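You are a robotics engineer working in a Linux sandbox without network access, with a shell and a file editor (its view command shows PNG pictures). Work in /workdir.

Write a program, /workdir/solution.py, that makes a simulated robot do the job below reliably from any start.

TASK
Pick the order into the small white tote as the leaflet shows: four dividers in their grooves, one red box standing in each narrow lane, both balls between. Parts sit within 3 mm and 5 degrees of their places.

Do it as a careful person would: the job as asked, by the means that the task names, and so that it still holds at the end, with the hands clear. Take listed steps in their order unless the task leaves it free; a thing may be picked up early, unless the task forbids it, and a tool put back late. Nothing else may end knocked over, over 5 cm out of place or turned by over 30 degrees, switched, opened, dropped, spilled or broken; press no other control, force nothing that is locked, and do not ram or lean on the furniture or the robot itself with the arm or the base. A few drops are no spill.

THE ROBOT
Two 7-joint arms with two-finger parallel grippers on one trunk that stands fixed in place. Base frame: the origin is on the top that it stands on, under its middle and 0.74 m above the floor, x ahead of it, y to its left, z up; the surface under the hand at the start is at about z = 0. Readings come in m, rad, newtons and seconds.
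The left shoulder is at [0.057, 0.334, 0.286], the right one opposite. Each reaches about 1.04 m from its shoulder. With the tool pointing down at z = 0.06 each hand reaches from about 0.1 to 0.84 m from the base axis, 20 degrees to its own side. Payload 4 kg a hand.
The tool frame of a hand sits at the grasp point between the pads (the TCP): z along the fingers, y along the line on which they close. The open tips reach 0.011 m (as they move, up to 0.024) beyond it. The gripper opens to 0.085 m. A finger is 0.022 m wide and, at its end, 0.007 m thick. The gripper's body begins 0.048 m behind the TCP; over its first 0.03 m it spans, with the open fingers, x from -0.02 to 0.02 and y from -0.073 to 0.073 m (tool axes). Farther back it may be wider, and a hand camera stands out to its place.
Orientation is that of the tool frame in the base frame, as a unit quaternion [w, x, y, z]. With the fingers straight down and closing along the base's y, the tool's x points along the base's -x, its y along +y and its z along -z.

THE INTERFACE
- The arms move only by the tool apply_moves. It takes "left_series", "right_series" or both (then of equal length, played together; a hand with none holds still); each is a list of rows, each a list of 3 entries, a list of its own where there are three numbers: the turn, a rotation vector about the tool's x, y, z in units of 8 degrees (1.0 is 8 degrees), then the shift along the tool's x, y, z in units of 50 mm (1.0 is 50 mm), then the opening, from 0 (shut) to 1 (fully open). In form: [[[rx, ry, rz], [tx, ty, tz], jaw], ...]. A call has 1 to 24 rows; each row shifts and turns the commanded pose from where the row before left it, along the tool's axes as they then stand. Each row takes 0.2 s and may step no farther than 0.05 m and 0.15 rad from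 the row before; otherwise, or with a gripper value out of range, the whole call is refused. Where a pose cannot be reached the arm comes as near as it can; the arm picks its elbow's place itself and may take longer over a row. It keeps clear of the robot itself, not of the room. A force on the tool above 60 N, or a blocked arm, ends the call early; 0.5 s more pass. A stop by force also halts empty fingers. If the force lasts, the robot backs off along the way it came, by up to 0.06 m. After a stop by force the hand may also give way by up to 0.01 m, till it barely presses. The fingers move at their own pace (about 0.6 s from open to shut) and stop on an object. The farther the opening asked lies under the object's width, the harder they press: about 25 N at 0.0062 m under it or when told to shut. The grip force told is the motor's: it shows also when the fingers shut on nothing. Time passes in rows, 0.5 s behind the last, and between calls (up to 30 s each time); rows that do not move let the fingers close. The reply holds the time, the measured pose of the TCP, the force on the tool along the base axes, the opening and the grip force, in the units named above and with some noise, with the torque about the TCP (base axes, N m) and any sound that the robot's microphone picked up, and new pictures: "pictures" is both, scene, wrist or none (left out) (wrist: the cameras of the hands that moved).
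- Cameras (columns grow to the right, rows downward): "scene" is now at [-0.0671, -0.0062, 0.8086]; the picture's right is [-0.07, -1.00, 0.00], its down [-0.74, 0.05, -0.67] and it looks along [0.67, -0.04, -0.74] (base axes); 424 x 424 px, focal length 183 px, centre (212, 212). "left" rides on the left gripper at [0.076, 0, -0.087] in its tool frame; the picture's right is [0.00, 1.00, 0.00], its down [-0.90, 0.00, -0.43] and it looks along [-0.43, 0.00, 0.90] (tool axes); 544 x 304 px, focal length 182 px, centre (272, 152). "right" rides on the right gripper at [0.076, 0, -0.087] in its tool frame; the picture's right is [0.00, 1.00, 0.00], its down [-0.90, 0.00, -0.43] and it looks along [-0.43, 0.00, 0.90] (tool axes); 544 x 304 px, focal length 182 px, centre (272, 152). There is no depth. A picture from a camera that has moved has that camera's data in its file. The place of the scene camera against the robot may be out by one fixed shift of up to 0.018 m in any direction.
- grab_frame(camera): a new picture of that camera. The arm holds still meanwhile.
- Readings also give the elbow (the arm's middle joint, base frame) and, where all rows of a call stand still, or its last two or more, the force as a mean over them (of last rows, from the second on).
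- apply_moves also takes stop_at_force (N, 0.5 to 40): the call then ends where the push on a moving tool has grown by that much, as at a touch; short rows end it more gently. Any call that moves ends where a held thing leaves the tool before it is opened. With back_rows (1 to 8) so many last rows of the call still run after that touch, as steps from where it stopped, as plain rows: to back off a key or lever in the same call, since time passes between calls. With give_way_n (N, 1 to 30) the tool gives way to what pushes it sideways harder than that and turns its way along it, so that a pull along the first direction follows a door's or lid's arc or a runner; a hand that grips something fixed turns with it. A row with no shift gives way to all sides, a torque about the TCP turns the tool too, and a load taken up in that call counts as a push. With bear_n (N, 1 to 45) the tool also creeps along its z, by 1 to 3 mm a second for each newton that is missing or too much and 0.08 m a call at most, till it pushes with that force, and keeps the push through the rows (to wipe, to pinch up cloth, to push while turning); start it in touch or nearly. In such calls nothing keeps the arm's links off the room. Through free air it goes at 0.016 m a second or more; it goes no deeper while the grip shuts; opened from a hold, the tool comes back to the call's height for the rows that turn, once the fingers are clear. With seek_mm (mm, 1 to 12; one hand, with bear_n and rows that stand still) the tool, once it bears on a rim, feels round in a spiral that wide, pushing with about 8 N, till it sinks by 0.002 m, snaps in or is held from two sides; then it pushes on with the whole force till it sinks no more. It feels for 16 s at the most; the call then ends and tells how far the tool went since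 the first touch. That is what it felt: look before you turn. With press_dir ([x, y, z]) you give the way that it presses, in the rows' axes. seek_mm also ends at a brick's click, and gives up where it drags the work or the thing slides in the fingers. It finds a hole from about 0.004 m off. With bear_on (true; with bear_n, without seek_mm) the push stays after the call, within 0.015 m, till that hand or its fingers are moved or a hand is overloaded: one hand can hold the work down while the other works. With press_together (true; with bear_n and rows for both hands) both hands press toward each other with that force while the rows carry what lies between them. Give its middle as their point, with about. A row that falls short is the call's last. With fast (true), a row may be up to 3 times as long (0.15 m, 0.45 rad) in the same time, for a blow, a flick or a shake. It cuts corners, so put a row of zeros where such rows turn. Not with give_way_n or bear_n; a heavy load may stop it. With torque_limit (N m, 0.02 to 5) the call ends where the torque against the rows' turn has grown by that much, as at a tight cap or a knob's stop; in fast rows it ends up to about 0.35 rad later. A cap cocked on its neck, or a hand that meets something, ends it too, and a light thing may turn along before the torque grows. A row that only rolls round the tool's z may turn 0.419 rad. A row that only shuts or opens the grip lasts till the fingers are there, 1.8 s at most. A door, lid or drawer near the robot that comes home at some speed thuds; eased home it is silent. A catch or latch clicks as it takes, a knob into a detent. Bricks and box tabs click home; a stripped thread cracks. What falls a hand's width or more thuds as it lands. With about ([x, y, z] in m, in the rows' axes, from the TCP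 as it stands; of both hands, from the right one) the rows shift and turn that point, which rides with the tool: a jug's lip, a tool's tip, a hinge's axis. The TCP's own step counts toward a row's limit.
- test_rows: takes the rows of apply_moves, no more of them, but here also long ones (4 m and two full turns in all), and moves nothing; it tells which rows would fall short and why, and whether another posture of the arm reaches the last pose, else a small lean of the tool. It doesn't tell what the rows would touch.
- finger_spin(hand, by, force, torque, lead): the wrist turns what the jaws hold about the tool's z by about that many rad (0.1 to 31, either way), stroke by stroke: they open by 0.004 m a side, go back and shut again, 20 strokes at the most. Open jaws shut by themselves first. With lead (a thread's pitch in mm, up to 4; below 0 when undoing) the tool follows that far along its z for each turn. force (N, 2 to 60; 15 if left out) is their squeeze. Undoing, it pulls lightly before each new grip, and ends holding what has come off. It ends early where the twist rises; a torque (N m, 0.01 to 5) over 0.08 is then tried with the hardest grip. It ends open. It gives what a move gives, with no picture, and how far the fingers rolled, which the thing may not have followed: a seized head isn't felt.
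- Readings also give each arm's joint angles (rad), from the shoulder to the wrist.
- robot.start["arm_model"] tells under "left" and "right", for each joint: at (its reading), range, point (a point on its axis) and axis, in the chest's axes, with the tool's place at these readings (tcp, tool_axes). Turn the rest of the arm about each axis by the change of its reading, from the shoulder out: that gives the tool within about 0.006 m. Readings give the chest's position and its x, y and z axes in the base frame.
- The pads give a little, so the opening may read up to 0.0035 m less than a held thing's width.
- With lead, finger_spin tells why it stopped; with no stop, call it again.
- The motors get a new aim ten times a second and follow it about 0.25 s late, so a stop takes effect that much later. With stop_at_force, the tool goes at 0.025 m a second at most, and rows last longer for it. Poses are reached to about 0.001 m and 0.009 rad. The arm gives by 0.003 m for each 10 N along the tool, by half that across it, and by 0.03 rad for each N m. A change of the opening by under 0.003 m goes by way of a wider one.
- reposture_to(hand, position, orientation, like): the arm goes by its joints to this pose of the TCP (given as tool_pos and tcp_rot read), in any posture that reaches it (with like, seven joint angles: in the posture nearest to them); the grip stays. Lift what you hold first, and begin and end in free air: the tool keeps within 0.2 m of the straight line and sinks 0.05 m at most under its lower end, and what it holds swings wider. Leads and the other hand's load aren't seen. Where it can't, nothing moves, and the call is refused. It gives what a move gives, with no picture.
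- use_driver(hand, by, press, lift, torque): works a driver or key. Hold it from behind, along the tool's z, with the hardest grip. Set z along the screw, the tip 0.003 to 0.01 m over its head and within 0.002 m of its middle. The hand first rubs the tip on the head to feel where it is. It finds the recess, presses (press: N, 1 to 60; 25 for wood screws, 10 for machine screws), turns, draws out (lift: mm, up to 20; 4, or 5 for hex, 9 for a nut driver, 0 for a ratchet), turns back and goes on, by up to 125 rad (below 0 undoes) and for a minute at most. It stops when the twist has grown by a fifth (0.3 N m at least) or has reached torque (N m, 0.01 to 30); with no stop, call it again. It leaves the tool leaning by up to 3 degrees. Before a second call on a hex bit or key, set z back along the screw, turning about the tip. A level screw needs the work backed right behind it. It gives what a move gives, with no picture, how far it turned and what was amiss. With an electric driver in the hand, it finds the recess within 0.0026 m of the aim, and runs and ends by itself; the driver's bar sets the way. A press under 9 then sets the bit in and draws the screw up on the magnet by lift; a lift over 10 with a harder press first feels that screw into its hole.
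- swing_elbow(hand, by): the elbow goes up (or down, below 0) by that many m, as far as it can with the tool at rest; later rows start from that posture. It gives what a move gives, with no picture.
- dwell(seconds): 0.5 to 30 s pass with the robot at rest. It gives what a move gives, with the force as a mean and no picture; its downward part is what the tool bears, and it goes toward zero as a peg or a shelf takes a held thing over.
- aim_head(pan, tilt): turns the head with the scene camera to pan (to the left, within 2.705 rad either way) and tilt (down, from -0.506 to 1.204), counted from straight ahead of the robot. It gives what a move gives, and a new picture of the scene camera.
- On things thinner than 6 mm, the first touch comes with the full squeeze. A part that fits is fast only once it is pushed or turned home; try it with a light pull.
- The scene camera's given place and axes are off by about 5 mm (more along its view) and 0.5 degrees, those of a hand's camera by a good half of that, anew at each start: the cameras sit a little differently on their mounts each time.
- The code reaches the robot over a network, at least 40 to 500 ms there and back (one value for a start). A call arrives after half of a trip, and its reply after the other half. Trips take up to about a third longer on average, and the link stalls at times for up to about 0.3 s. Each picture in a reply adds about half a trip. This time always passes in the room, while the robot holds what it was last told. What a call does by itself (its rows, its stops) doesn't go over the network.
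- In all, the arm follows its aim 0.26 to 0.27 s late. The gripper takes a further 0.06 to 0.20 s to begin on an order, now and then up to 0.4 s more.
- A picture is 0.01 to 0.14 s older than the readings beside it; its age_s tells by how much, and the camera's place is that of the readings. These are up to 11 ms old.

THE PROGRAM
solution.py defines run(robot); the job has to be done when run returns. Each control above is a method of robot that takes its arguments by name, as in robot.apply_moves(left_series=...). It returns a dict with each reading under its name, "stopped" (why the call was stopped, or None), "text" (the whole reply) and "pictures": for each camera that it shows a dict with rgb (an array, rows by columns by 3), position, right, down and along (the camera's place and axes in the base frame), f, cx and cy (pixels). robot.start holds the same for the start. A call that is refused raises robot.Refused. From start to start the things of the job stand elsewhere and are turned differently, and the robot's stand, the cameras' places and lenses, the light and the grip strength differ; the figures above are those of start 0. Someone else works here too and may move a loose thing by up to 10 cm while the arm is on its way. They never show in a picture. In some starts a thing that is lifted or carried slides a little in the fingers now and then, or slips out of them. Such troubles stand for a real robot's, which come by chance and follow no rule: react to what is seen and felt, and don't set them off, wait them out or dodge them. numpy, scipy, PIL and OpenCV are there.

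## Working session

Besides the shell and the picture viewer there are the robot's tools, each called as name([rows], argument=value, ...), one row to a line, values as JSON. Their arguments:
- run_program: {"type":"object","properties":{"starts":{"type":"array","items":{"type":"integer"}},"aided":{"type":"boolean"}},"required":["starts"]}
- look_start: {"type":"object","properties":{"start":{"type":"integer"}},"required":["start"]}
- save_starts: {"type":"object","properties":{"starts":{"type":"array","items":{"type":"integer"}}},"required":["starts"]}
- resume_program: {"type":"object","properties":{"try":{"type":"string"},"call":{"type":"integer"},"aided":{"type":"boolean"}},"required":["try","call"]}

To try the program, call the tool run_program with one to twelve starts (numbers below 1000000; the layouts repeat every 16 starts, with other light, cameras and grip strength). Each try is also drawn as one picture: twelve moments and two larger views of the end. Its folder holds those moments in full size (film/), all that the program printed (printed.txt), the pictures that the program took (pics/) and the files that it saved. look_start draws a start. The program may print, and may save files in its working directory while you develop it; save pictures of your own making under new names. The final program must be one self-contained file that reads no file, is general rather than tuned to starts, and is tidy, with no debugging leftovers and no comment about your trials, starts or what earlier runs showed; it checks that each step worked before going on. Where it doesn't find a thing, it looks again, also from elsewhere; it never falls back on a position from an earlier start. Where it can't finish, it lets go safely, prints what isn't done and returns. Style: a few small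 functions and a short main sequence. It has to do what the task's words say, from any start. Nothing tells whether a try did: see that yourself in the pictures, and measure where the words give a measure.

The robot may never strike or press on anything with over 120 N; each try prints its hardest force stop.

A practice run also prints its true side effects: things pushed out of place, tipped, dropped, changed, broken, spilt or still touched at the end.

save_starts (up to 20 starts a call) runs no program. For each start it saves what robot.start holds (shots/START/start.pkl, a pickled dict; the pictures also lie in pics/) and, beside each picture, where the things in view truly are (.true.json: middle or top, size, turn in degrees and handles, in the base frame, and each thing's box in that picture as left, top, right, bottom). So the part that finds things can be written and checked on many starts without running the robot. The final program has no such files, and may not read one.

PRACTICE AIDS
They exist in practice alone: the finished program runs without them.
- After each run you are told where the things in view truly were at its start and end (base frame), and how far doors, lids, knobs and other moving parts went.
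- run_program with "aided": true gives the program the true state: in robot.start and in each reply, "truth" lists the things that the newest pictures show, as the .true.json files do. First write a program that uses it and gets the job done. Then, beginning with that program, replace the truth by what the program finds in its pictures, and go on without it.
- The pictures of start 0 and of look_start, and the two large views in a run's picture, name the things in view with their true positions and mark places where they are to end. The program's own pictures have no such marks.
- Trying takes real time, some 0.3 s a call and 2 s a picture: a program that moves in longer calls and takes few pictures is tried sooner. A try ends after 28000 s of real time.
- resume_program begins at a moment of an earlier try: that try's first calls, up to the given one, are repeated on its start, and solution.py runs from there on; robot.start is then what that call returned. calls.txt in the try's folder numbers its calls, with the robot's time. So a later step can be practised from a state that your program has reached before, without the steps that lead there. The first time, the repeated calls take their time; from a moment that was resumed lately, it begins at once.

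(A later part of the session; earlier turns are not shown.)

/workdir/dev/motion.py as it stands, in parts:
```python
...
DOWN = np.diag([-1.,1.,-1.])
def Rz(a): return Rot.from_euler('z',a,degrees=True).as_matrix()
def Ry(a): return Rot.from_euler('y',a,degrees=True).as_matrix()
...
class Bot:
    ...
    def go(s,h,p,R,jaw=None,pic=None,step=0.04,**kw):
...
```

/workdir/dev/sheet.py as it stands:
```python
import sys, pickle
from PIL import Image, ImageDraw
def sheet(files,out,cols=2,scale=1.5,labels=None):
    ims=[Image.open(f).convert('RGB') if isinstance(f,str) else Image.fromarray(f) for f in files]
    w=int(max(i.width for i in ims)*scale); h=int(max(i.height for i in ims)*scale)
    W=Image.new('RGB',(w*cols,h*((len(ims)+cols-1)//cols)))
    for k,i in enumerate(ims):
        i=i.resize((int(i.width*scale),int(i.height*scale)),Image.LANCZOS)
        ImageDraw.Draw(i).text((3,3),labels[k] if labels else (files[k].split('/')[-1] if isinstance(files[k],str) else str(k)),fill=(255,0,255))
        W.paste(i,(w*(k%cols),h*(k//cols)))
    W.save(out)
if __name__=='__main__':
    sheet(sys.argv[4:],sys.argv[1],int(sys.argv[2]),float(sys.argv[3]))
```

View /tmp/a.png

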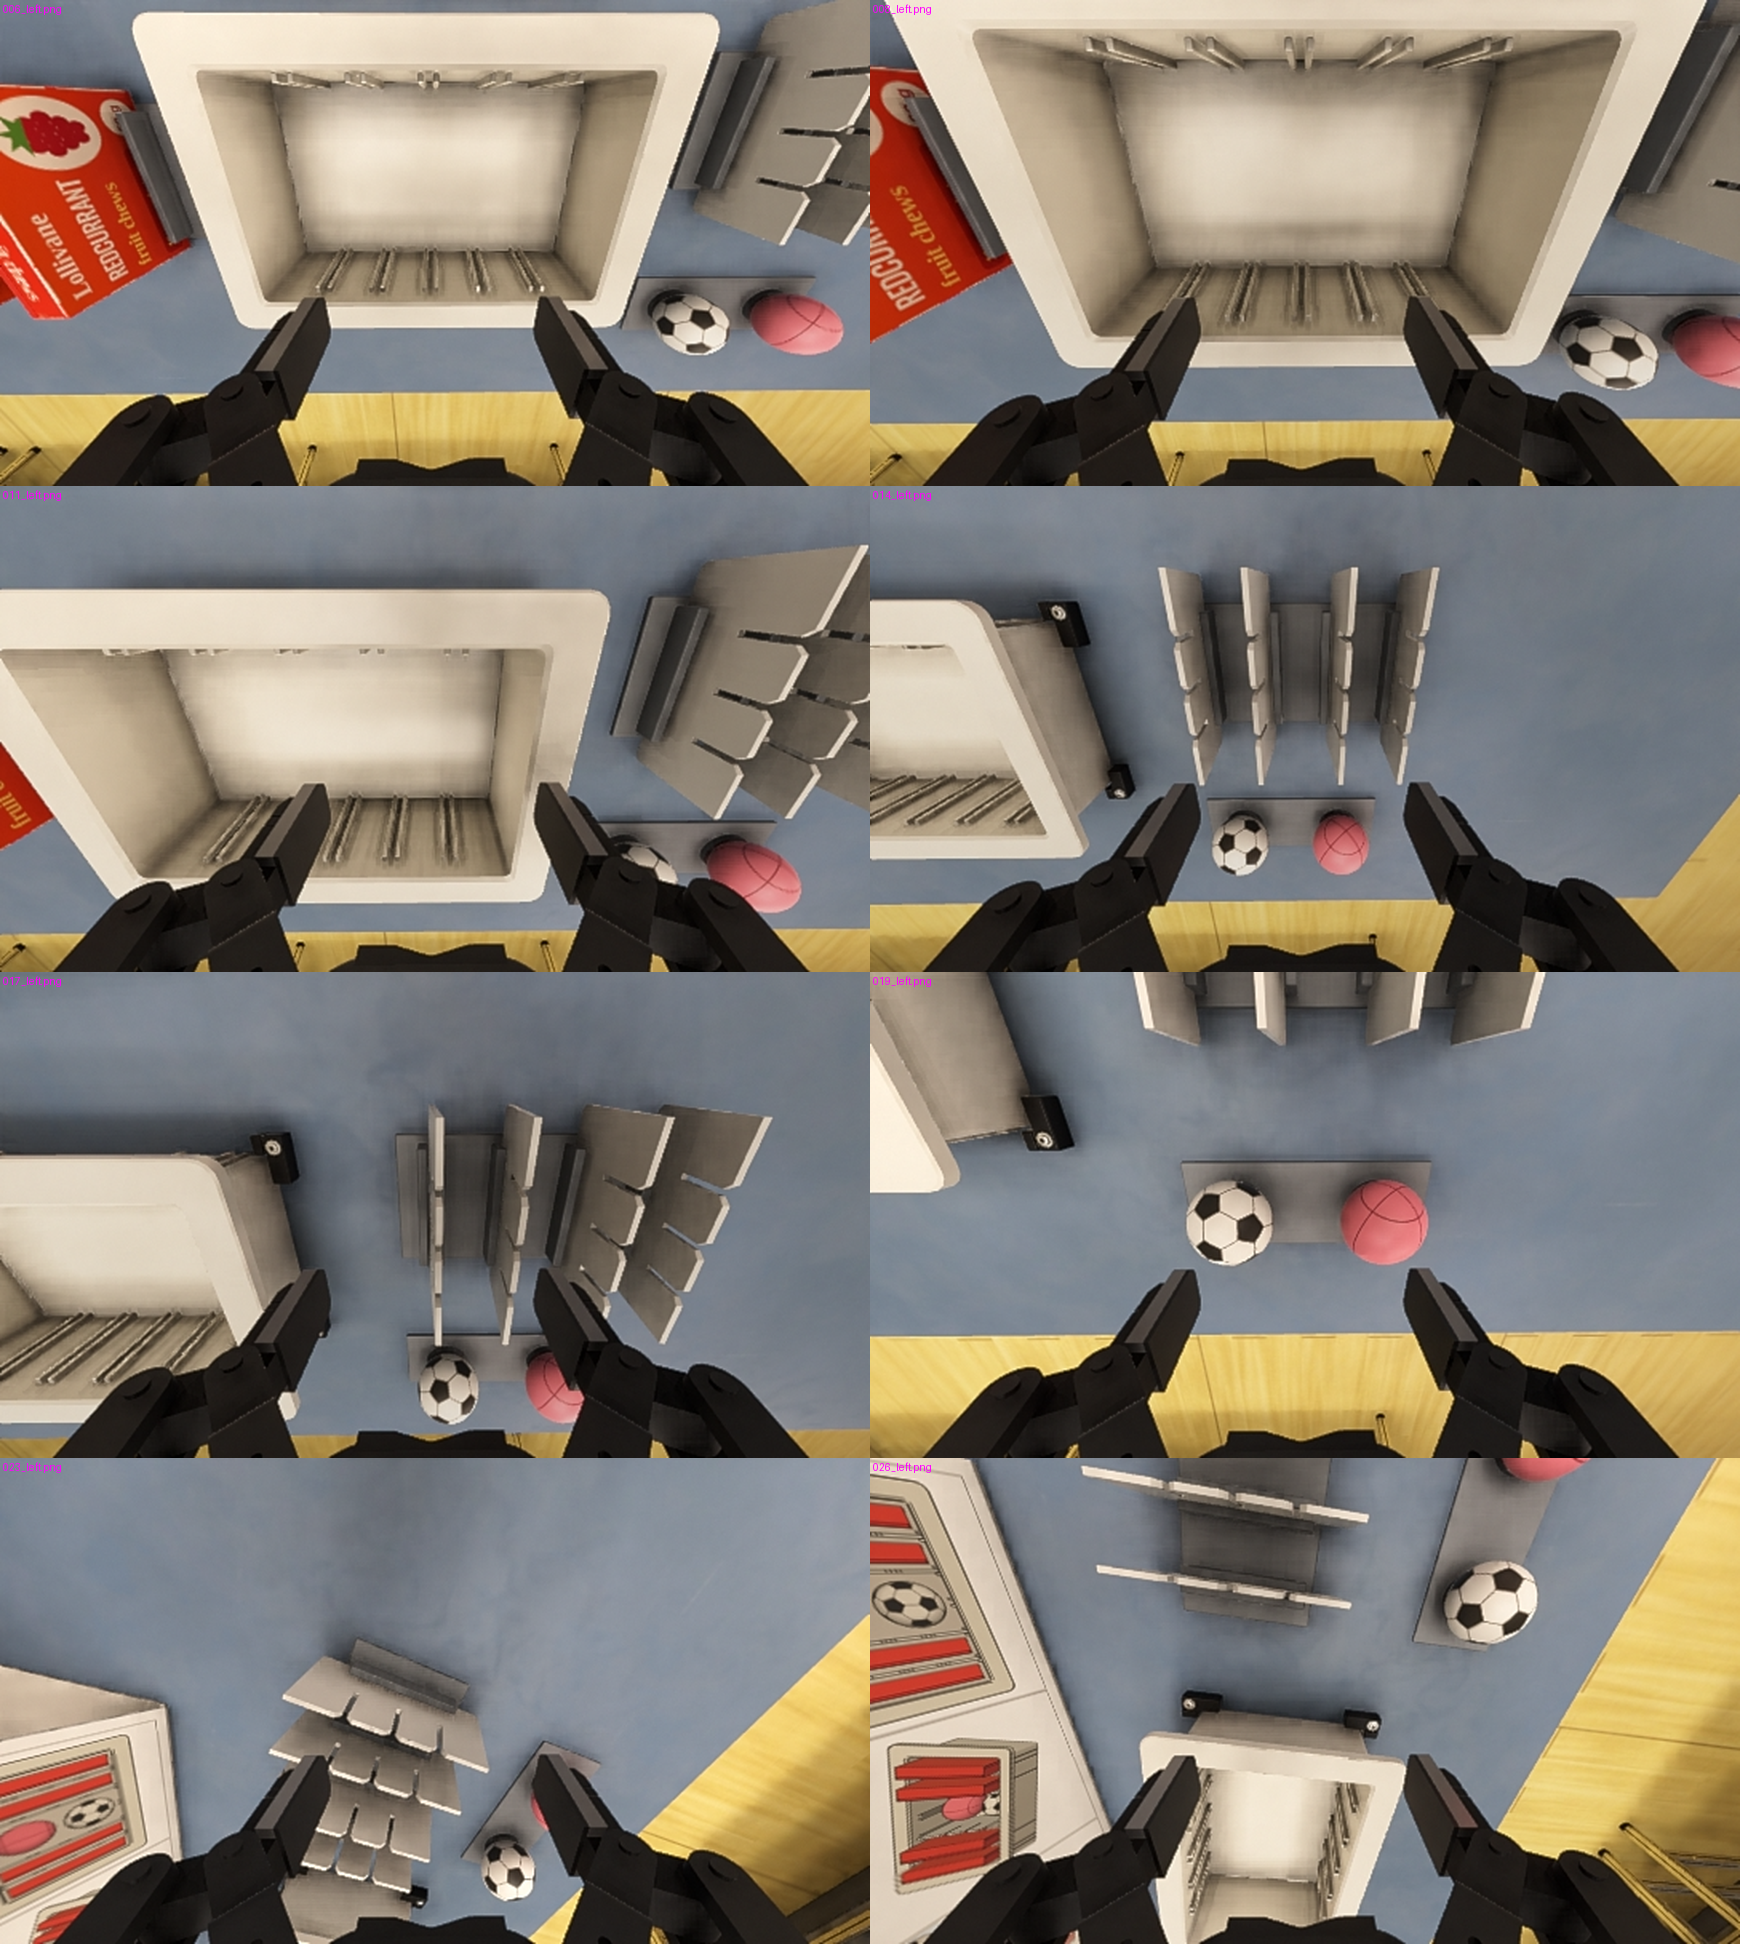

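View /workdir/runs/003_start8/film.png

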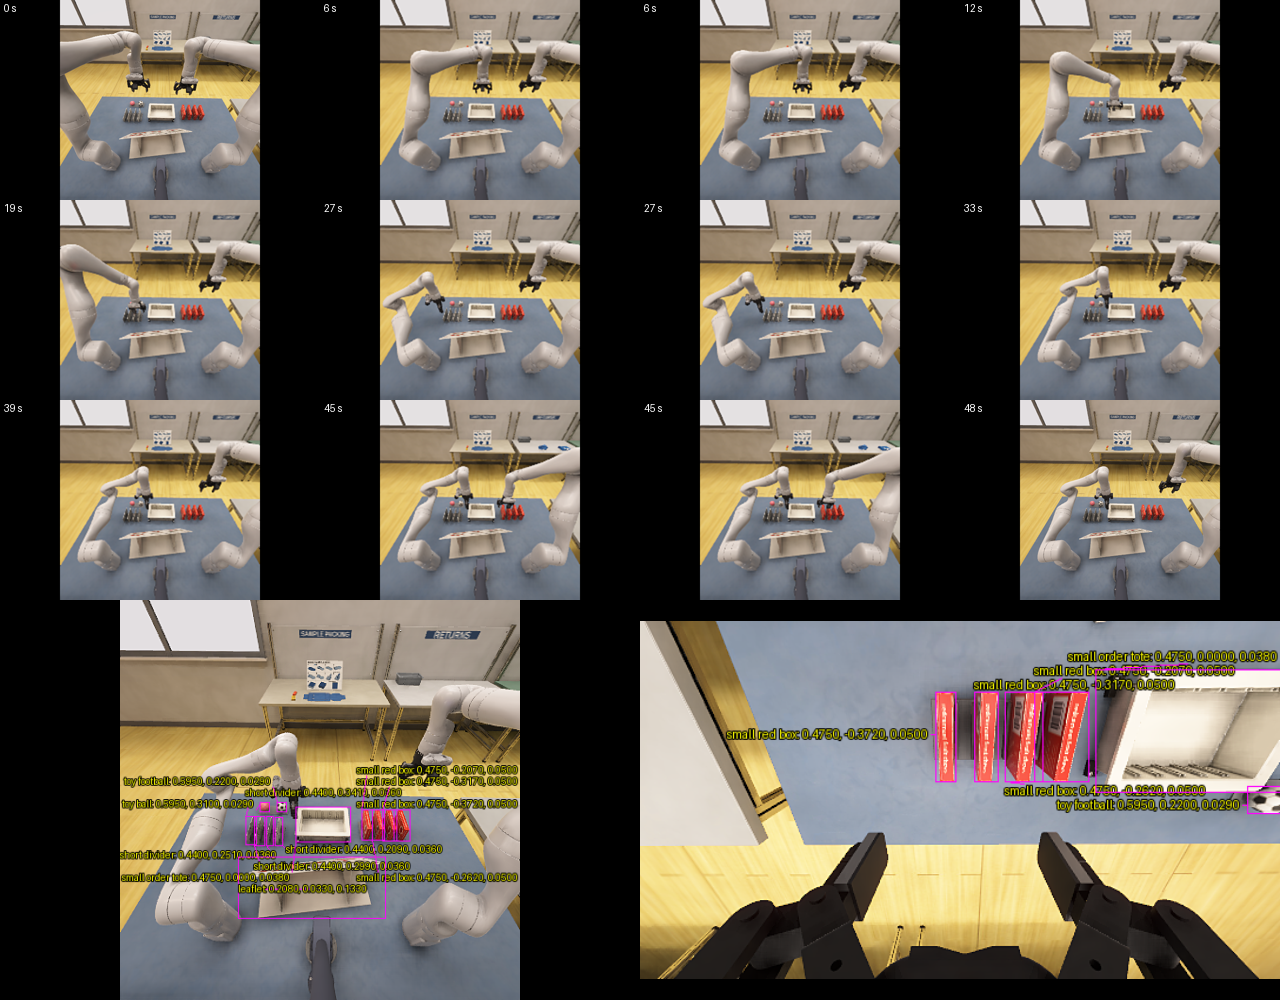

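```bash
cd /workdir; cat dev/motion.py > solution.py; cat >> solution.py <<'EOF'

def run(robot):
    b=Bot(robot)
    b.go('right',[0.5,-0.35,0.3],DOWN)
    b.go('left',[0.55,0.1,0.3],Rz(90)@DOWN)
    b.go('left',[0.5,0.05,0.28],Rz(187)@DOWN)
    b.go('left',[0.40,0.06,0.22],Rz(7)@Ry(35)@Rz(180)@DOWN,pic='leaf')
    b.go('left',[0.32,-0.06,0.20],Rz(7)@Ry(40)@Rz(180)@DOWN,pic='leaf2')
    b.go('left',[0.31,0.045,0.20],Rz(7)@Ry(40)@Rz(180)@DOWN,pic='leaf3')
    b.go('left',[0.30,0.15,0.20],Rz(7)@Ry(40)@Rz(180)@DOWN,pic='leaf4')
    b.go('left',[0.34,0.15,0.12],Rz(7)@Ry(20)@Rz(180)@DOWN,pic='leaf5')
    b.go('left',[0.35,0.045,0.12],Rz(7)@Ry(20)@Rz(180)@DOWN,pic='leaf6')
    b.go('left',[0.36,-0.06,0.12],Rz(7)@Ry(20)@Rz(180)@DOWN,pic='leaf7')
    b.go('left',[0.48,0.0,0.2],Rz(180)@DOWN)
    b.go('left',[0.475,0.0,0.11],Rz(180)@DOWN,pic='tote180')
    b.go('left',[0.475,0.0,0.12],Rz(90)@DOWN,pic='tote90')
    b.go('left',[0.44,0.13,0.13],Rz(90)@DOWN)
    b.go('left',[0.44,0.22,0.10],Rz(90)@DOWN,pic='rack90')
    print(b.r['text'])
    b.go('left',[0.5,0.2,0.3],DOWN)
EOF
```

```text
(no output)
```

run_program(starts=[8], aided=true)

```text
start 8: the program ran to its end; ended at 44 s after 26 calls; force stops 0; side effects: none; picture: runs/004_start8/film.png
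truly, at the start (base frame, m): short divider middle [0.44, 0.209, 0.036], turned 90.0 degrees; short divider middle [0.44, 0.251, 0.036], turned 90.0 degrees; short divider middle [0.44, 0.299, 0.036], turned 90.0 degrees; short divider middle [0.44, 0.341, 0.036], turned 90.0 degrees; small red box middle [0.475, -0.372, 0.05], turned -180.0 degrees; small red box middle [0.475, -0.317, 0.05], turned -180.0 degrees; small red box middle [0.475, -0.262, 0.05], turned -180.0 degrees; small red box middle [0.475, -0.207, 0.05], turned -180.0 degrees; toy football middle [0.595, 0.22, 0.029], turned 100.0 degrees; toy ball middle [0.595, 0.31, 0.029], turned 100.0 degrees; small order tote middle [0.475, 0.0, 0.038], turned 90.0 degrees; leaflet middle [0.208, 0.033, 0.133], turned 97.0 degrees
truly, at the end (base frame, m): short divider middle [0.44, 0.209, 0.036], turned 90.0 degrees; short divider middle [0.44, 0.251, 0.036], turned 90.0 degrees; short divider middle [0.44, 0.299, 0.036], turned 90.0 degrees; short divider middle [0.44, 0.341, 0.036], turned 90.0 degrees; small red box middle [0.475, -0.372, 0.05], turned -180.0 degrees; small red box middle [0.475, -0.317, 0.05], turned -180.0 degrees; small red box middle [0.475, -0.262, 0.05], turned -180.0 degrees; small red box middle [0.475, -0.207, 0.05], turned -180.0 degrees; toy football middle [0.595, 0.22, 0.029], turned 100.0 degrees; toy ball middle [0.595, 0.31, 0.029], turned 100.0 degrees; small order tote middle [0.475, 0.0, 0.038], turned 90.0 degrees; leaflet middle [0.208, 0.033, 0.133], turned 97.0 degrees
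right go [ 0.5  -0.35  0.3 ] err [ 1.1 -5.4  1.8] [0.23 0.11 0.11] F [-1.1, 0.1, -0.6] w 0.0851 t 2.0
left go [0.55 0.1  0.3 ] err [1.6 0.3 0. ] [ 0.24 -0.08 -0.08] F [0.5, 0.1, -0.1] w 0.0853 t 5.5
left go [0.5  0.05 0.28] err [-2.   0.   0.7] [-0.23 -0.01 -0.  ] F [-0.4, 0.6, -0.8] w 0.0853 t 9.3
left go [0.4  0.06 0.22] err [ 0.9 -1.8  1.9] [ 0.09  0.21 -0.18] F [-0.1, -0.1, 0.4] w 0.0853 t 11.2
left go [ 0.32 -0.06  0.2 ] err [-1.2 -1.4 -3.1] [ 0.17 -0.14  0.14] F [-0.3, 0.3, 0.0] w 0.0853 t 13.6
left go [0.31  0.045 0.2  ] err [1.  3.5 2.9] [-0.31 -0.17 -0.17] F [0.4, 0.1, 0.1] w 0.0853 t 16.0
left go [0.3  0.15 0.2 ] err [-0.2 -0.9 -0.2] [-0.2  -0.06  0.15] F [1.9, -0.6, -0.1] w 0.0853 t 18.4
left go [0.34 0.15 0.12] err [ 1.   1.3 -1.5] [0.28 0.57 0.05] F [0.7, 0.1, 0.5] w 0.0853 t 20.6
left go [0.35  0.045 0.12 ] err [-2.5 -0.9 -0.4] [ 0.1  -0.26  0.09] F [-0.4, -0.1, -0.2] w 0.0853 t 23.6
left go [ 0.36 -0.06  0.12] err [-0.2 -1.4  1.5] [ 0.26 -0.38 -0.41] F [1.2, -0.4, -0.2] w 0.0853 t 25.8
left go [0.48 0.   0.2 ] err [ 1.9  1.1 -1.1] [-0.34  0.11  0.34] F [0.2, -0.6, -0.2] w 0.0853 t 29.0
left go [0.475 0.    0.11 ] err [ 2.1  1.4 -0.7] [-0.23  0.34 -0.34] F [-0.8, -0.8, 0.8] w 0.0853 t 31.3
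left go [0.475 0.    0.12 ] err [-4.2 -1.1  0.5] [-0.   -0.16  0.16] F [0.1, -0.4, 0.3] w 0.0853 t 35.6
left go [0.44 0.13 0.13] err [ 1.9 -0.3 -0.1] [-0.16  0.    0.16] F [0.1, -0.2, 0.1] w 0.0853 t 38.3
left go [0.44 0.22 0.1 ] err [0.3 1.4 1. ] [ 0.    0.   -0.32] F [0.4, 0.6, 0.3] w 0.0853 t 39.8
time_s: 39.8
left_tool_pos: [0.4403, 0.2214, 0.101]
left_tcp_rot: [0.0, -0.705, 0.709, 0.0]
left_force: [0.4, 0.6, 0.3]
left_ft_torque: [-0.05, 0.0, 0.02]
left_grip_width: 0.0853
left_grasp_force: 0.1
left_joint angles: [0.073, 0.517, -0.278, 1.967, 0.213, 0.688, 1.094]
left_elbow: [0.2654, 0.3221, 0.6522]
right_tool_pos: [0.5008, -0.3546, 0.3018]
right_tcp_rot: [0.0, 0.0, 1.0, 0.0]
right_force: [-0.6, -0.2, 0.5]
right_ft_torque: [0.0, 0.02, -0.02]
right_grip_width: 0.0851
right_grasp_force: 0.1
right_joint angles: [-0.492, 0.4, -0.646, 1.459, 0.241, 1.361, 2.978]
right_elbow: [0.2003, -0.4105, 0.6726]
left joints allow a turn about the tool's z of: [2.793, -5.411]
chest position: [0.0001, -0.0, 0.2859]
chest axes: [[1.0, 0.0, 0.0], [0.0, 1.0, 0.0], [0.0, 0.0, 1.0]]
head pan, tilt: [0.016, 0.831]
left go [0.5 0.2 0.3] err [ 0.  -2.9  0.2] [ 0.23 -0.11  0.23] F [-0.5, -0.3, 0.0] w 0.0853 t 44.2
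```

```bash
cd /workdir/runs/004_start8; python3 /workdir/dev/sheet.py /tmp/a.png 2 1.7 $(ls pics/*left.png | sed -n 2,9p)
```

```text
(no output)
```

View /tmp/a.png

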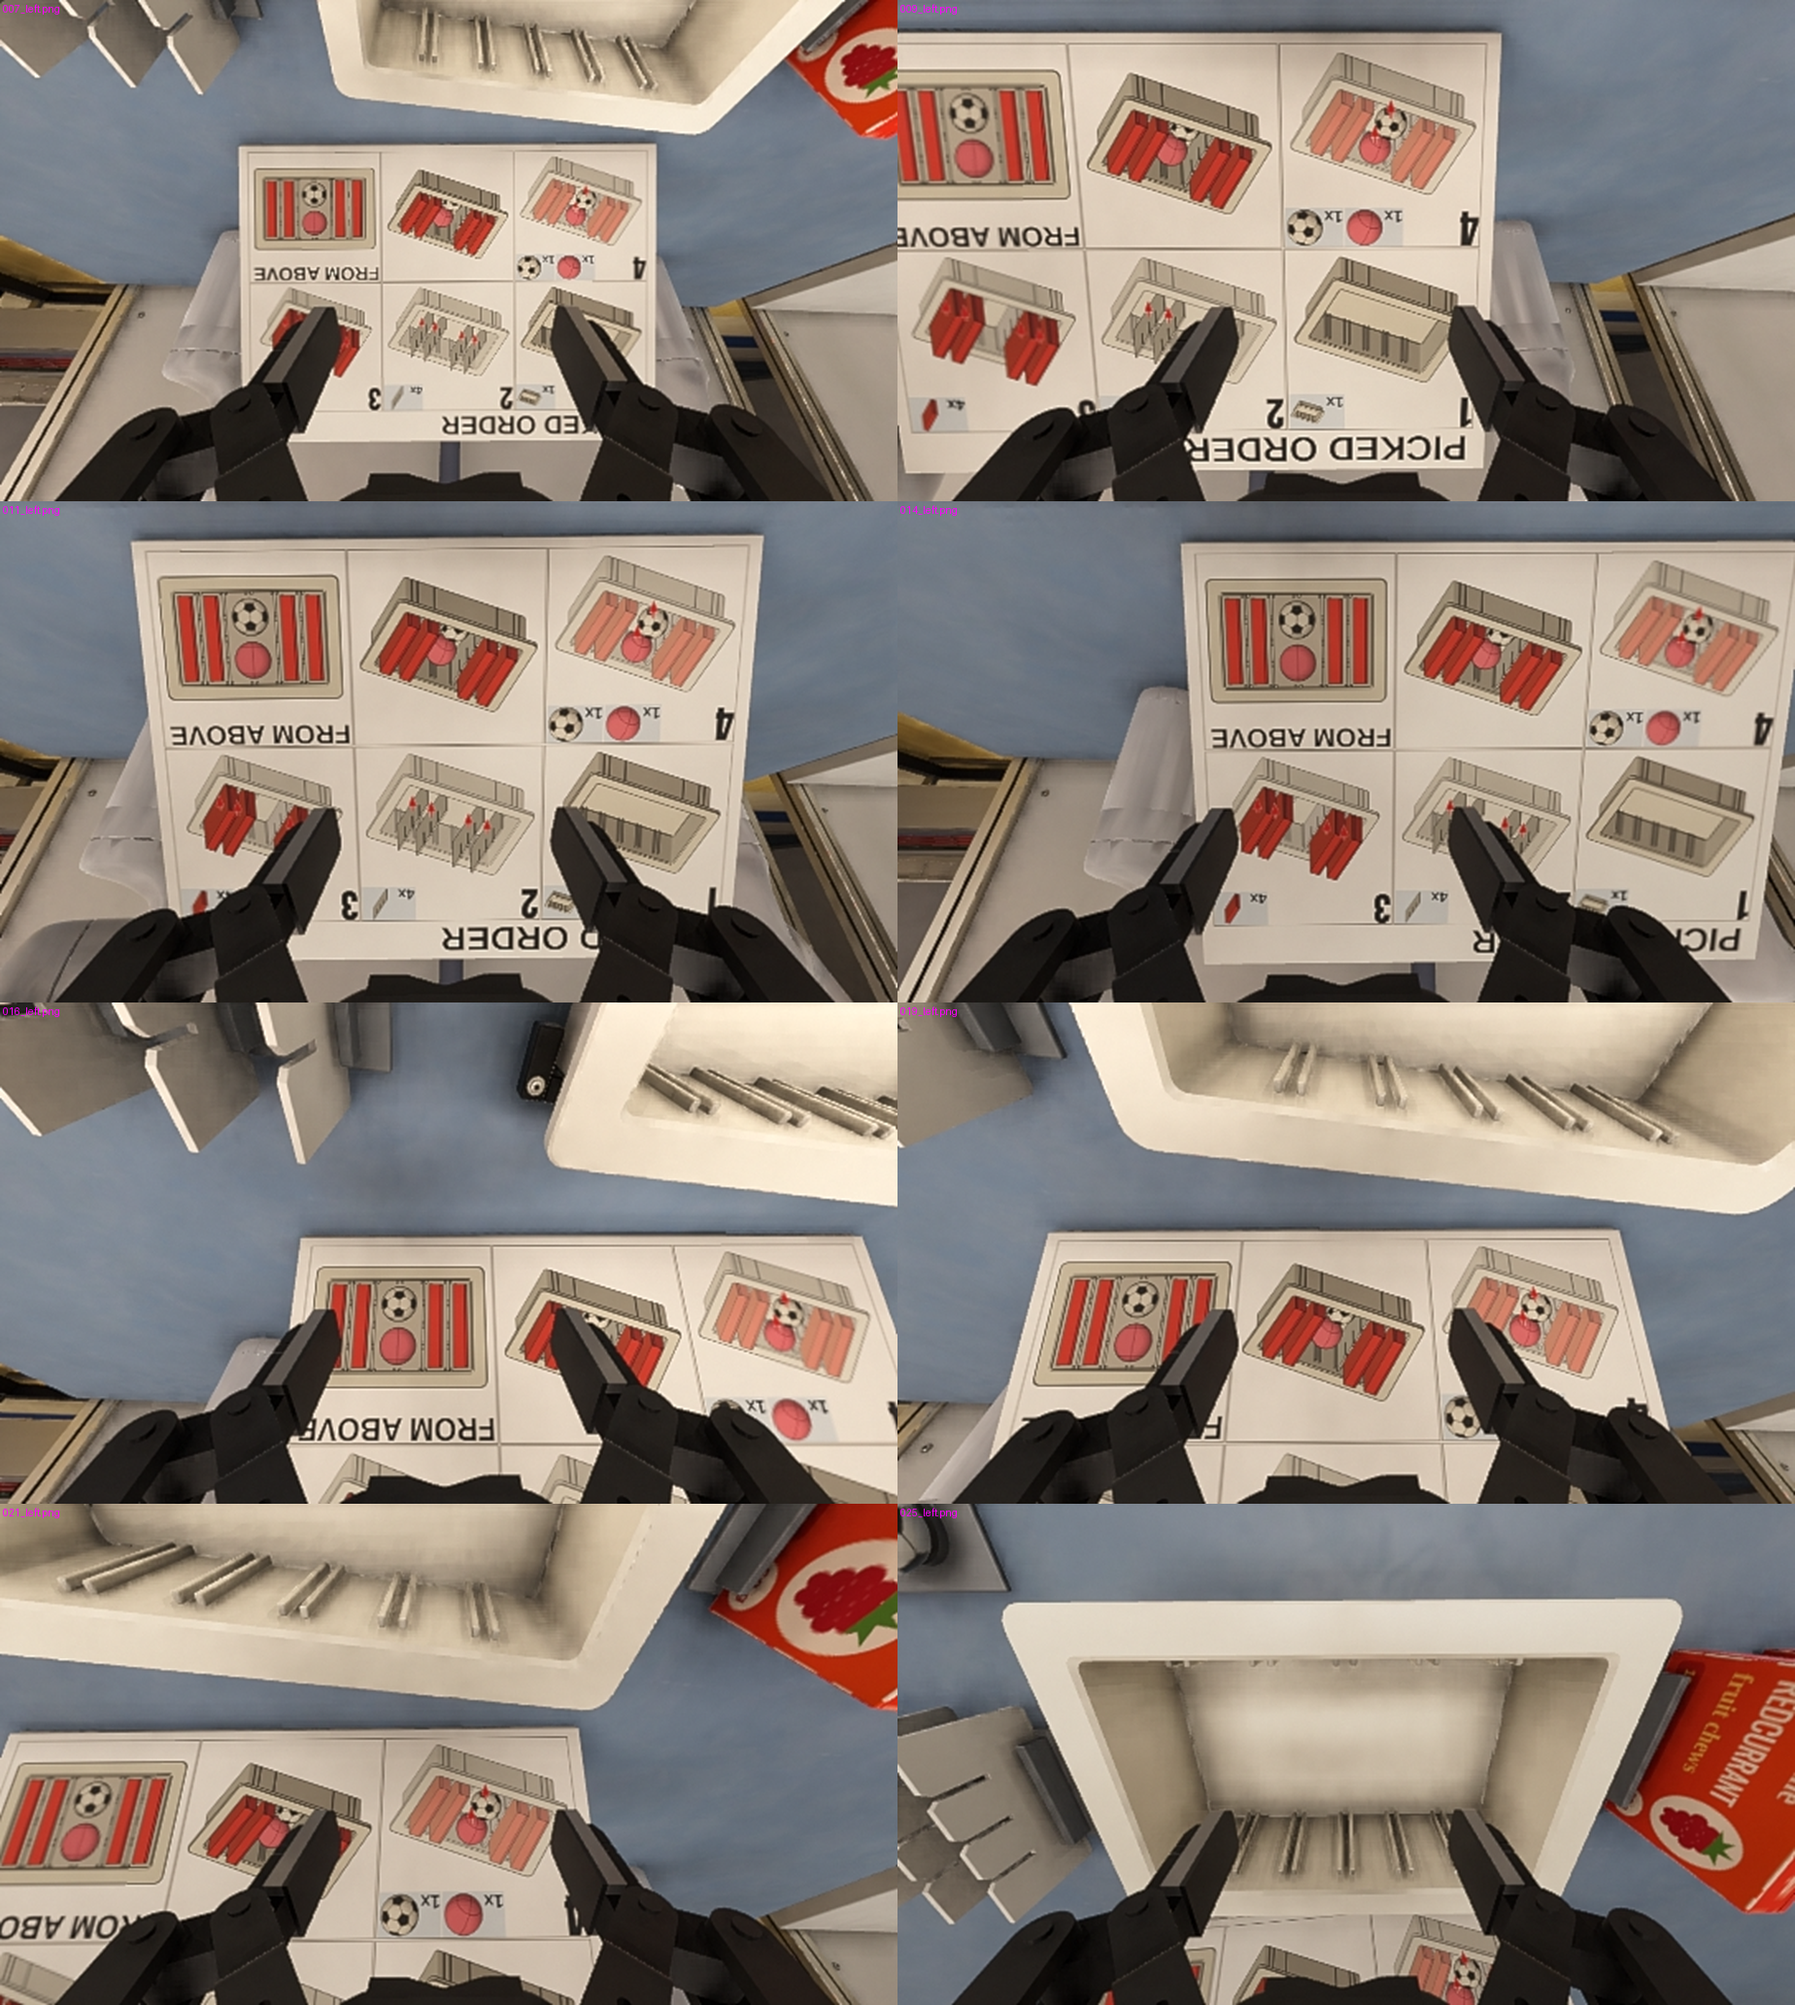

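```bash
cd /workdir/runs; python3 -c "
from PIL import Image
a=Image.open('004_start8/pics/014_left.png').crop((180,30,320,130)).resize((840,600),Image.BICUBIC)
b=Image.open('003_start8/pics/008_left.png').crop((40,0,320,70)).resize((1680,420),Image.BICUBIC)
c=Image.open('004_start8/pics/019_left.png').crop((130,0,410,110)).resize((1680,660),Image.BICUBIC)
d=Image.open('003_start8/pics/011_left.png').crop((380,30,544,215)).resize((532,600),Image.BICUBIC)
W=Image.new('RGB',(1680,1680)); W.paste(a,(0,0)); W.paste(d,(850,0)); W.paste(b,(0,600)); W.paste(c,(0,1020)); W.save('/tmp/a.png')
"; cd 004_start8; python3 /workdir/dev/sheet.py /tmp/b.png 2 1.6 $(ls pics/*left.png | sed -n 10,11p) ../003_start8/pics/039_right.png ../003_start8/pics/042_right.png
```

```text
(no output)
```

View /tmp/a.png

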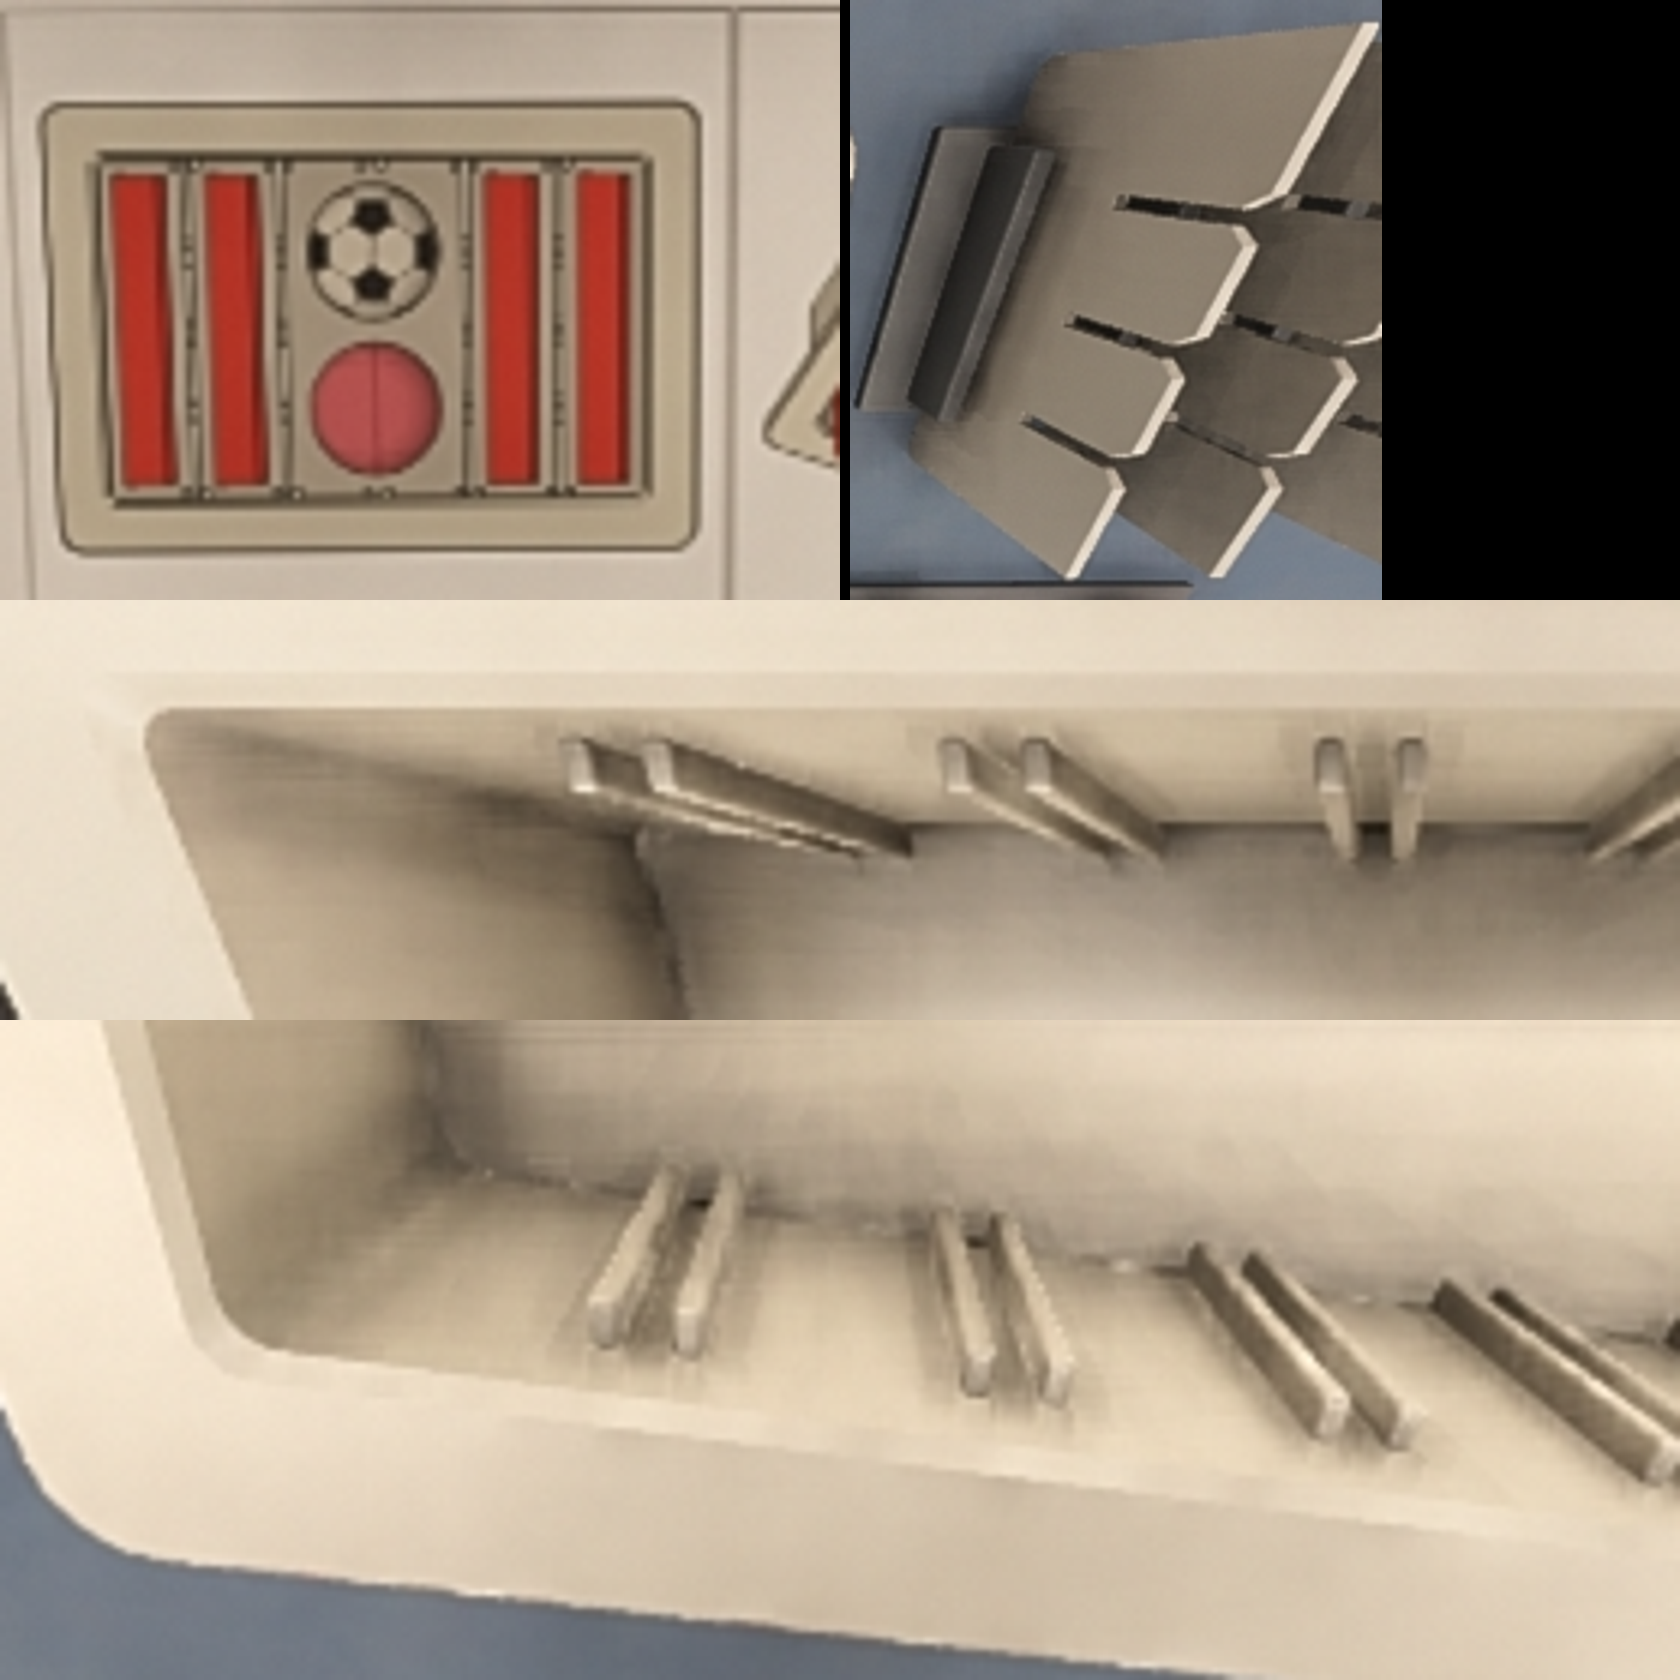

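View /tmp/b.png

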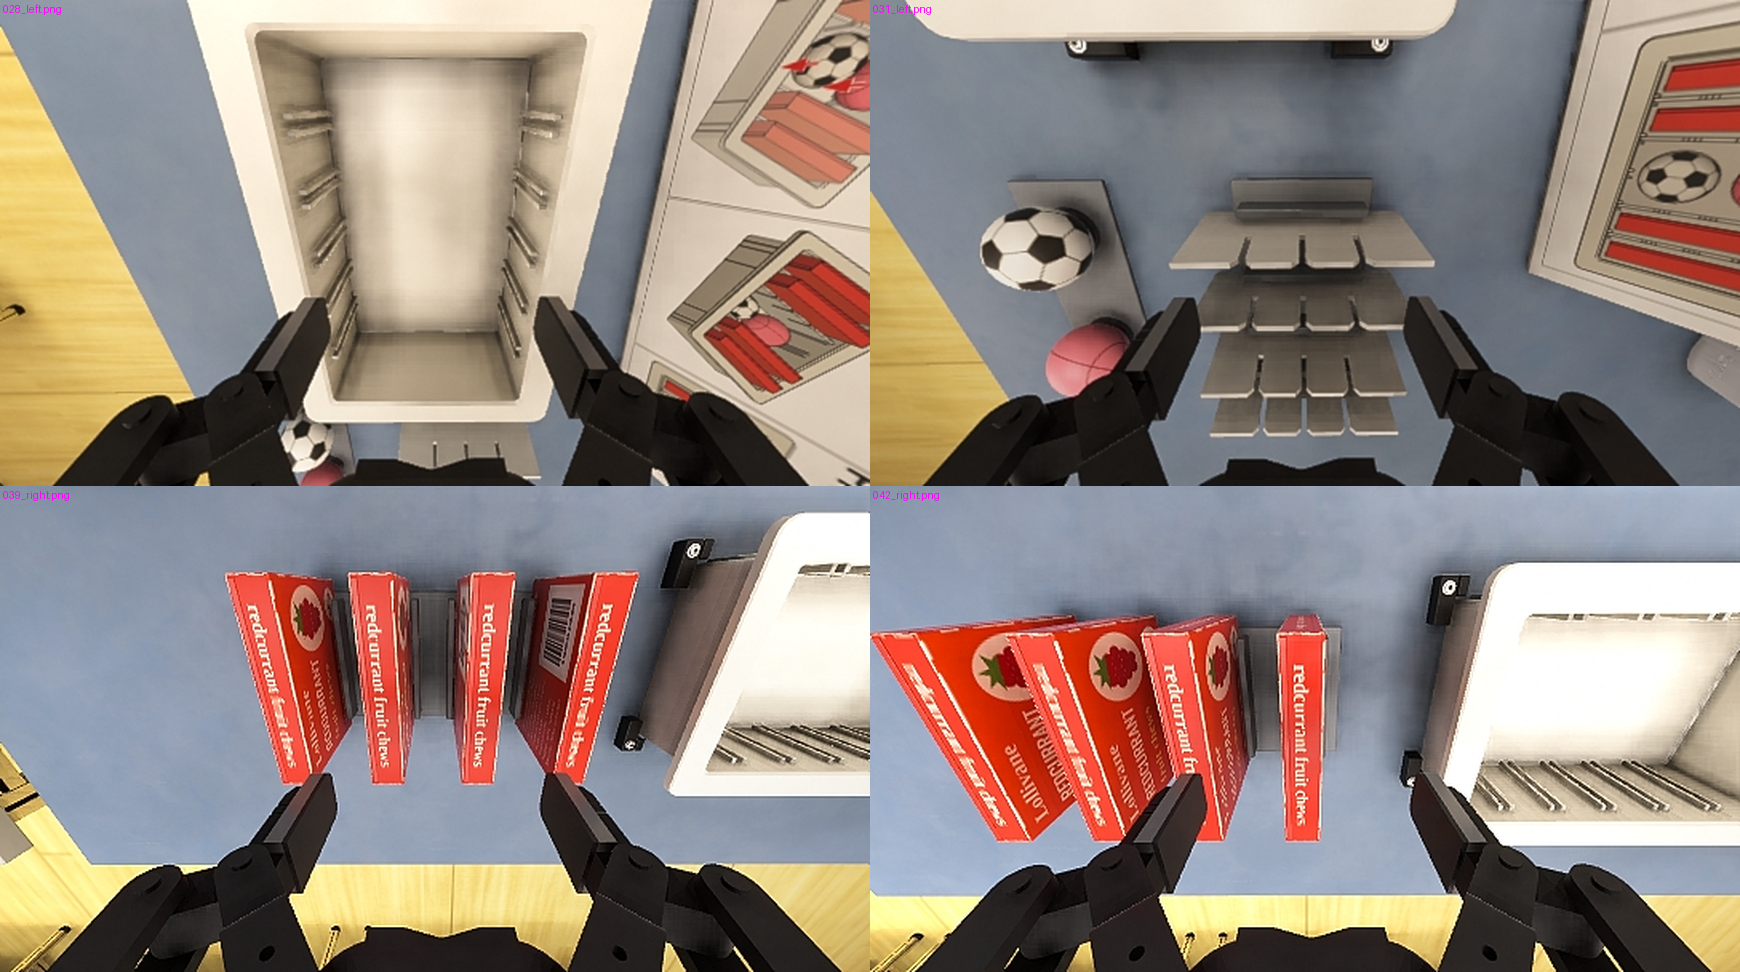

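```bash
cd /workdir; cat > dev/fit0.py <<'EOF'
import numpy as np, pickle, cv2
from scipy.spatial.transform import Rotation as Rot
from scipy.ndimage import map_coordinates, gaussian_filter
from scipy.optimize import least_squares
np.set_printoptions(suppress=True,precision=3,linewidth=150)
def cam(p,d):
    R=np.array([p['right'],p['down'],p['along']]).T
    U,_,V=np.linalg.svd(R); R=U@V
    return np.array(p['position'])+R@d[:3], R@Rot.from_rotvec(d[3:6]).as_matrix(), p['f']*(1+(d[6] if len(d)>6 else 0))
def proj(p,d,X):
    c,R,f=cam(p,d); q=(X-c)@R
    return q[...,:2]/q[...,2:]*f+[p['cx']-.5,p['cy']-.5]
def ray(p,d,uv):
    c,R,f=cam(p,d); uv=np.array(uv,float)
    return c,R@np.array([(uv[0]+.5-p['cx'])/f,(uv[1]+.5-p['cy'])/f,1])
def load(run): return [(n,h,r['pictures'][h],r) for n,h,r in pickle.load(open(f'/workdir/runs/{run}/shots.pkl','rb'))]
def rect(x,y,yaw,L,W,z,margin,n=30):
    c,s=np.cos(yaw),np.sin(yaw); A=np.array([[c,s,0],[-s,c,0],[0,0,1]])
    t=np.linspace(-1,1,n); P=[];T=[];N=[]
    for sg in(1,-1):
        P+=[np.c_[0*t+sg*W/2,t*(L/2-margin),0*t+z],np.c_[t*(W/2-margin),0*t+sg*L/2,0*t+z]]
        T+=[np.tile([0,1,0],(n,1)),np.tile([1,0,0],(n,1))]
        N+=[np.tile([sg,0,0],(n,1)),np.tile([0,sg,0],(n,1))]
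    return np.vstack(P)@A+[x,y,0],np.vstack(T)@A,np.vstack(N)@A
def search(p,d,P,T,N,reach,sign):
    g=gaussian_filter(p['rgb'].astype(float).mean(2),.7)
    u=proj(p,d,P); t=proj(p,d,P+T*1e-3)-u; n=np.c_[-t[:,1],t[:,0]]; n/=np.linalg.norm(n,axis=1,keepdims=True)
    n*=np.sign(((proj(p,d,P+N*1e-3)-u)*n).sum(1))[:,None]
    s=np.arange(-reach,reach+.01,.25); q=u[:,None]+s[None,:,None]*n[:,None]
    v=map_coordinates(g,[q[...,1],q[...,0]],order=3,cval=np.nan)
    gr=np.nan_to_num(sign*np.gradient(v,axis=1)*4); k=gr.argmax(1).clip(1,len(s)-2); i=np.arange(len(k))
    a,b,c=gr[i,k-1],gr[i,k],gr[i,k+1]
    off=s[k]+.25*.5*(a-c)/np.minimum(a-2*b+c,-1e-6)
    ok=(b>4)&np.isfinite(v).all(1)&(v.min(1)>45)&(abs(off)<reach-.3)
    return u+off[:,None]*n,n,ok
if __name__=='__main__':
    S=[s for s in load('003_start8')+load('004_start8') if s[0] in('a','tote','tote2','tote3','rack','rack1','toteside','tote180','tote90')]
    x=np.array([0,0,0,0,0,0,0, .475,0,0, .247,.166,.075, .207,.126,.072])
    def model(x): return [rect(*x[7:10],*x[10:13],.012),rect(*x[7:10],*x[13:16],.008)]
    for reach in(7,5,3,2,2):
        M=[[search(s[2],x[:7],*m,reach,sg) for m,sg in zip(model(x),(-1,1))] for s in S]
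        def res(x,sep=False):
            mm=model(x); r=[[((proj(s[2],x[:7],m[0])-u)*n).sum(1)[ok] for m,(u,n,ok) in zip(mm,ms)] for s,ms in zip(S,M)]
            if sep: return r
            return np.concatenate([b for a in r for b in a])
        o=least_squares(res,x,loss='cauchy',f_scale=.3,x_scale=1e-3); x=o.x
        print(x*1000,np.median(abs(o.fun)))
    for s,r in zip(S,res(x,True)): print(s[0],[(len(a),round(np.median(a),2),round(np.median(abs(a)),2)) for a in r if len(a)])
    np.save('/tmp/x.npy',x)
EOF
python3 dev/fit0.py
```

```text
[  0.475   1.577  -5.77    1.952   5.526   4.044  -2.508 475.707  -0.044   0.754 247.154 166.019  82.806 206.942 125.818  81.618] 0.13631196307919283
[  0.43    2.202  -7.098   1.922   5.611   4.203  -2.351 475.719  -0.049   0.939 247.164 166.003  84.256 206.842 125.811  83.094] 0.14675372812059712
[  0.453   1.74   -6.097   1.958   5.508   4.237  -2.43  475.712  -0.051   0.882 247.158 165.99   83.173 206.833 125.792  81.999] 0.13449312863718746
[  0.448   1.856  -6.364   1.884   5.522   4.25   -2.545 475.713  -0.052   0.863 247.159 165.997  83.483 206.831 125.797  82.305] 0.1294362363355208
[  0.448   1.869  -6.39    1.885   5.523   4.25   -2.546 475.713  -0.052   0.863 247.159 165.997  83.512 206.831 125.797  82.334] 0.12993519365523856
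a [(120, np.float64(-0.15), np.float64(0.18)), (117, np.float64(-0.16), np.float64(0.22))]
tote [(105, np.float64(0.1), np.float64(0.13)), (107, np.float64(0.06), np.float64(0.13))]
tote2 [(69, np.float64(-0.03), np.float64(0.09)), (110, np.float64(-0.03), np.float64(0.07))]
tote3 [(85, np.float64(-0.02), np.float64(0.15)), (97, np.float64(0.06), np.float64(0.08))]
rack [(54, np.float64(-0.14), np.float64(0.15)), (42, np.float64(0.2), np.float64(0.22))]
rack1 [(27, np.float64(-0.18), np.float64(0.18)), (27, np.float64(0.0), np.float64(0.1))]
toteside [(59, np.float64(0.03), np.float64(0.15)), (51, np.float64(0.08), np.float64(0.15))]
tote180 [(103, np.float64(0.08), np.float64(0.15)), (100, np.float64(0.04), np.float64(0.12))]
tote90 [(72, np.float64(-0.01), np.float64(0.09)), (111, np.float64(-0.05), np.float64(0.19))]
```

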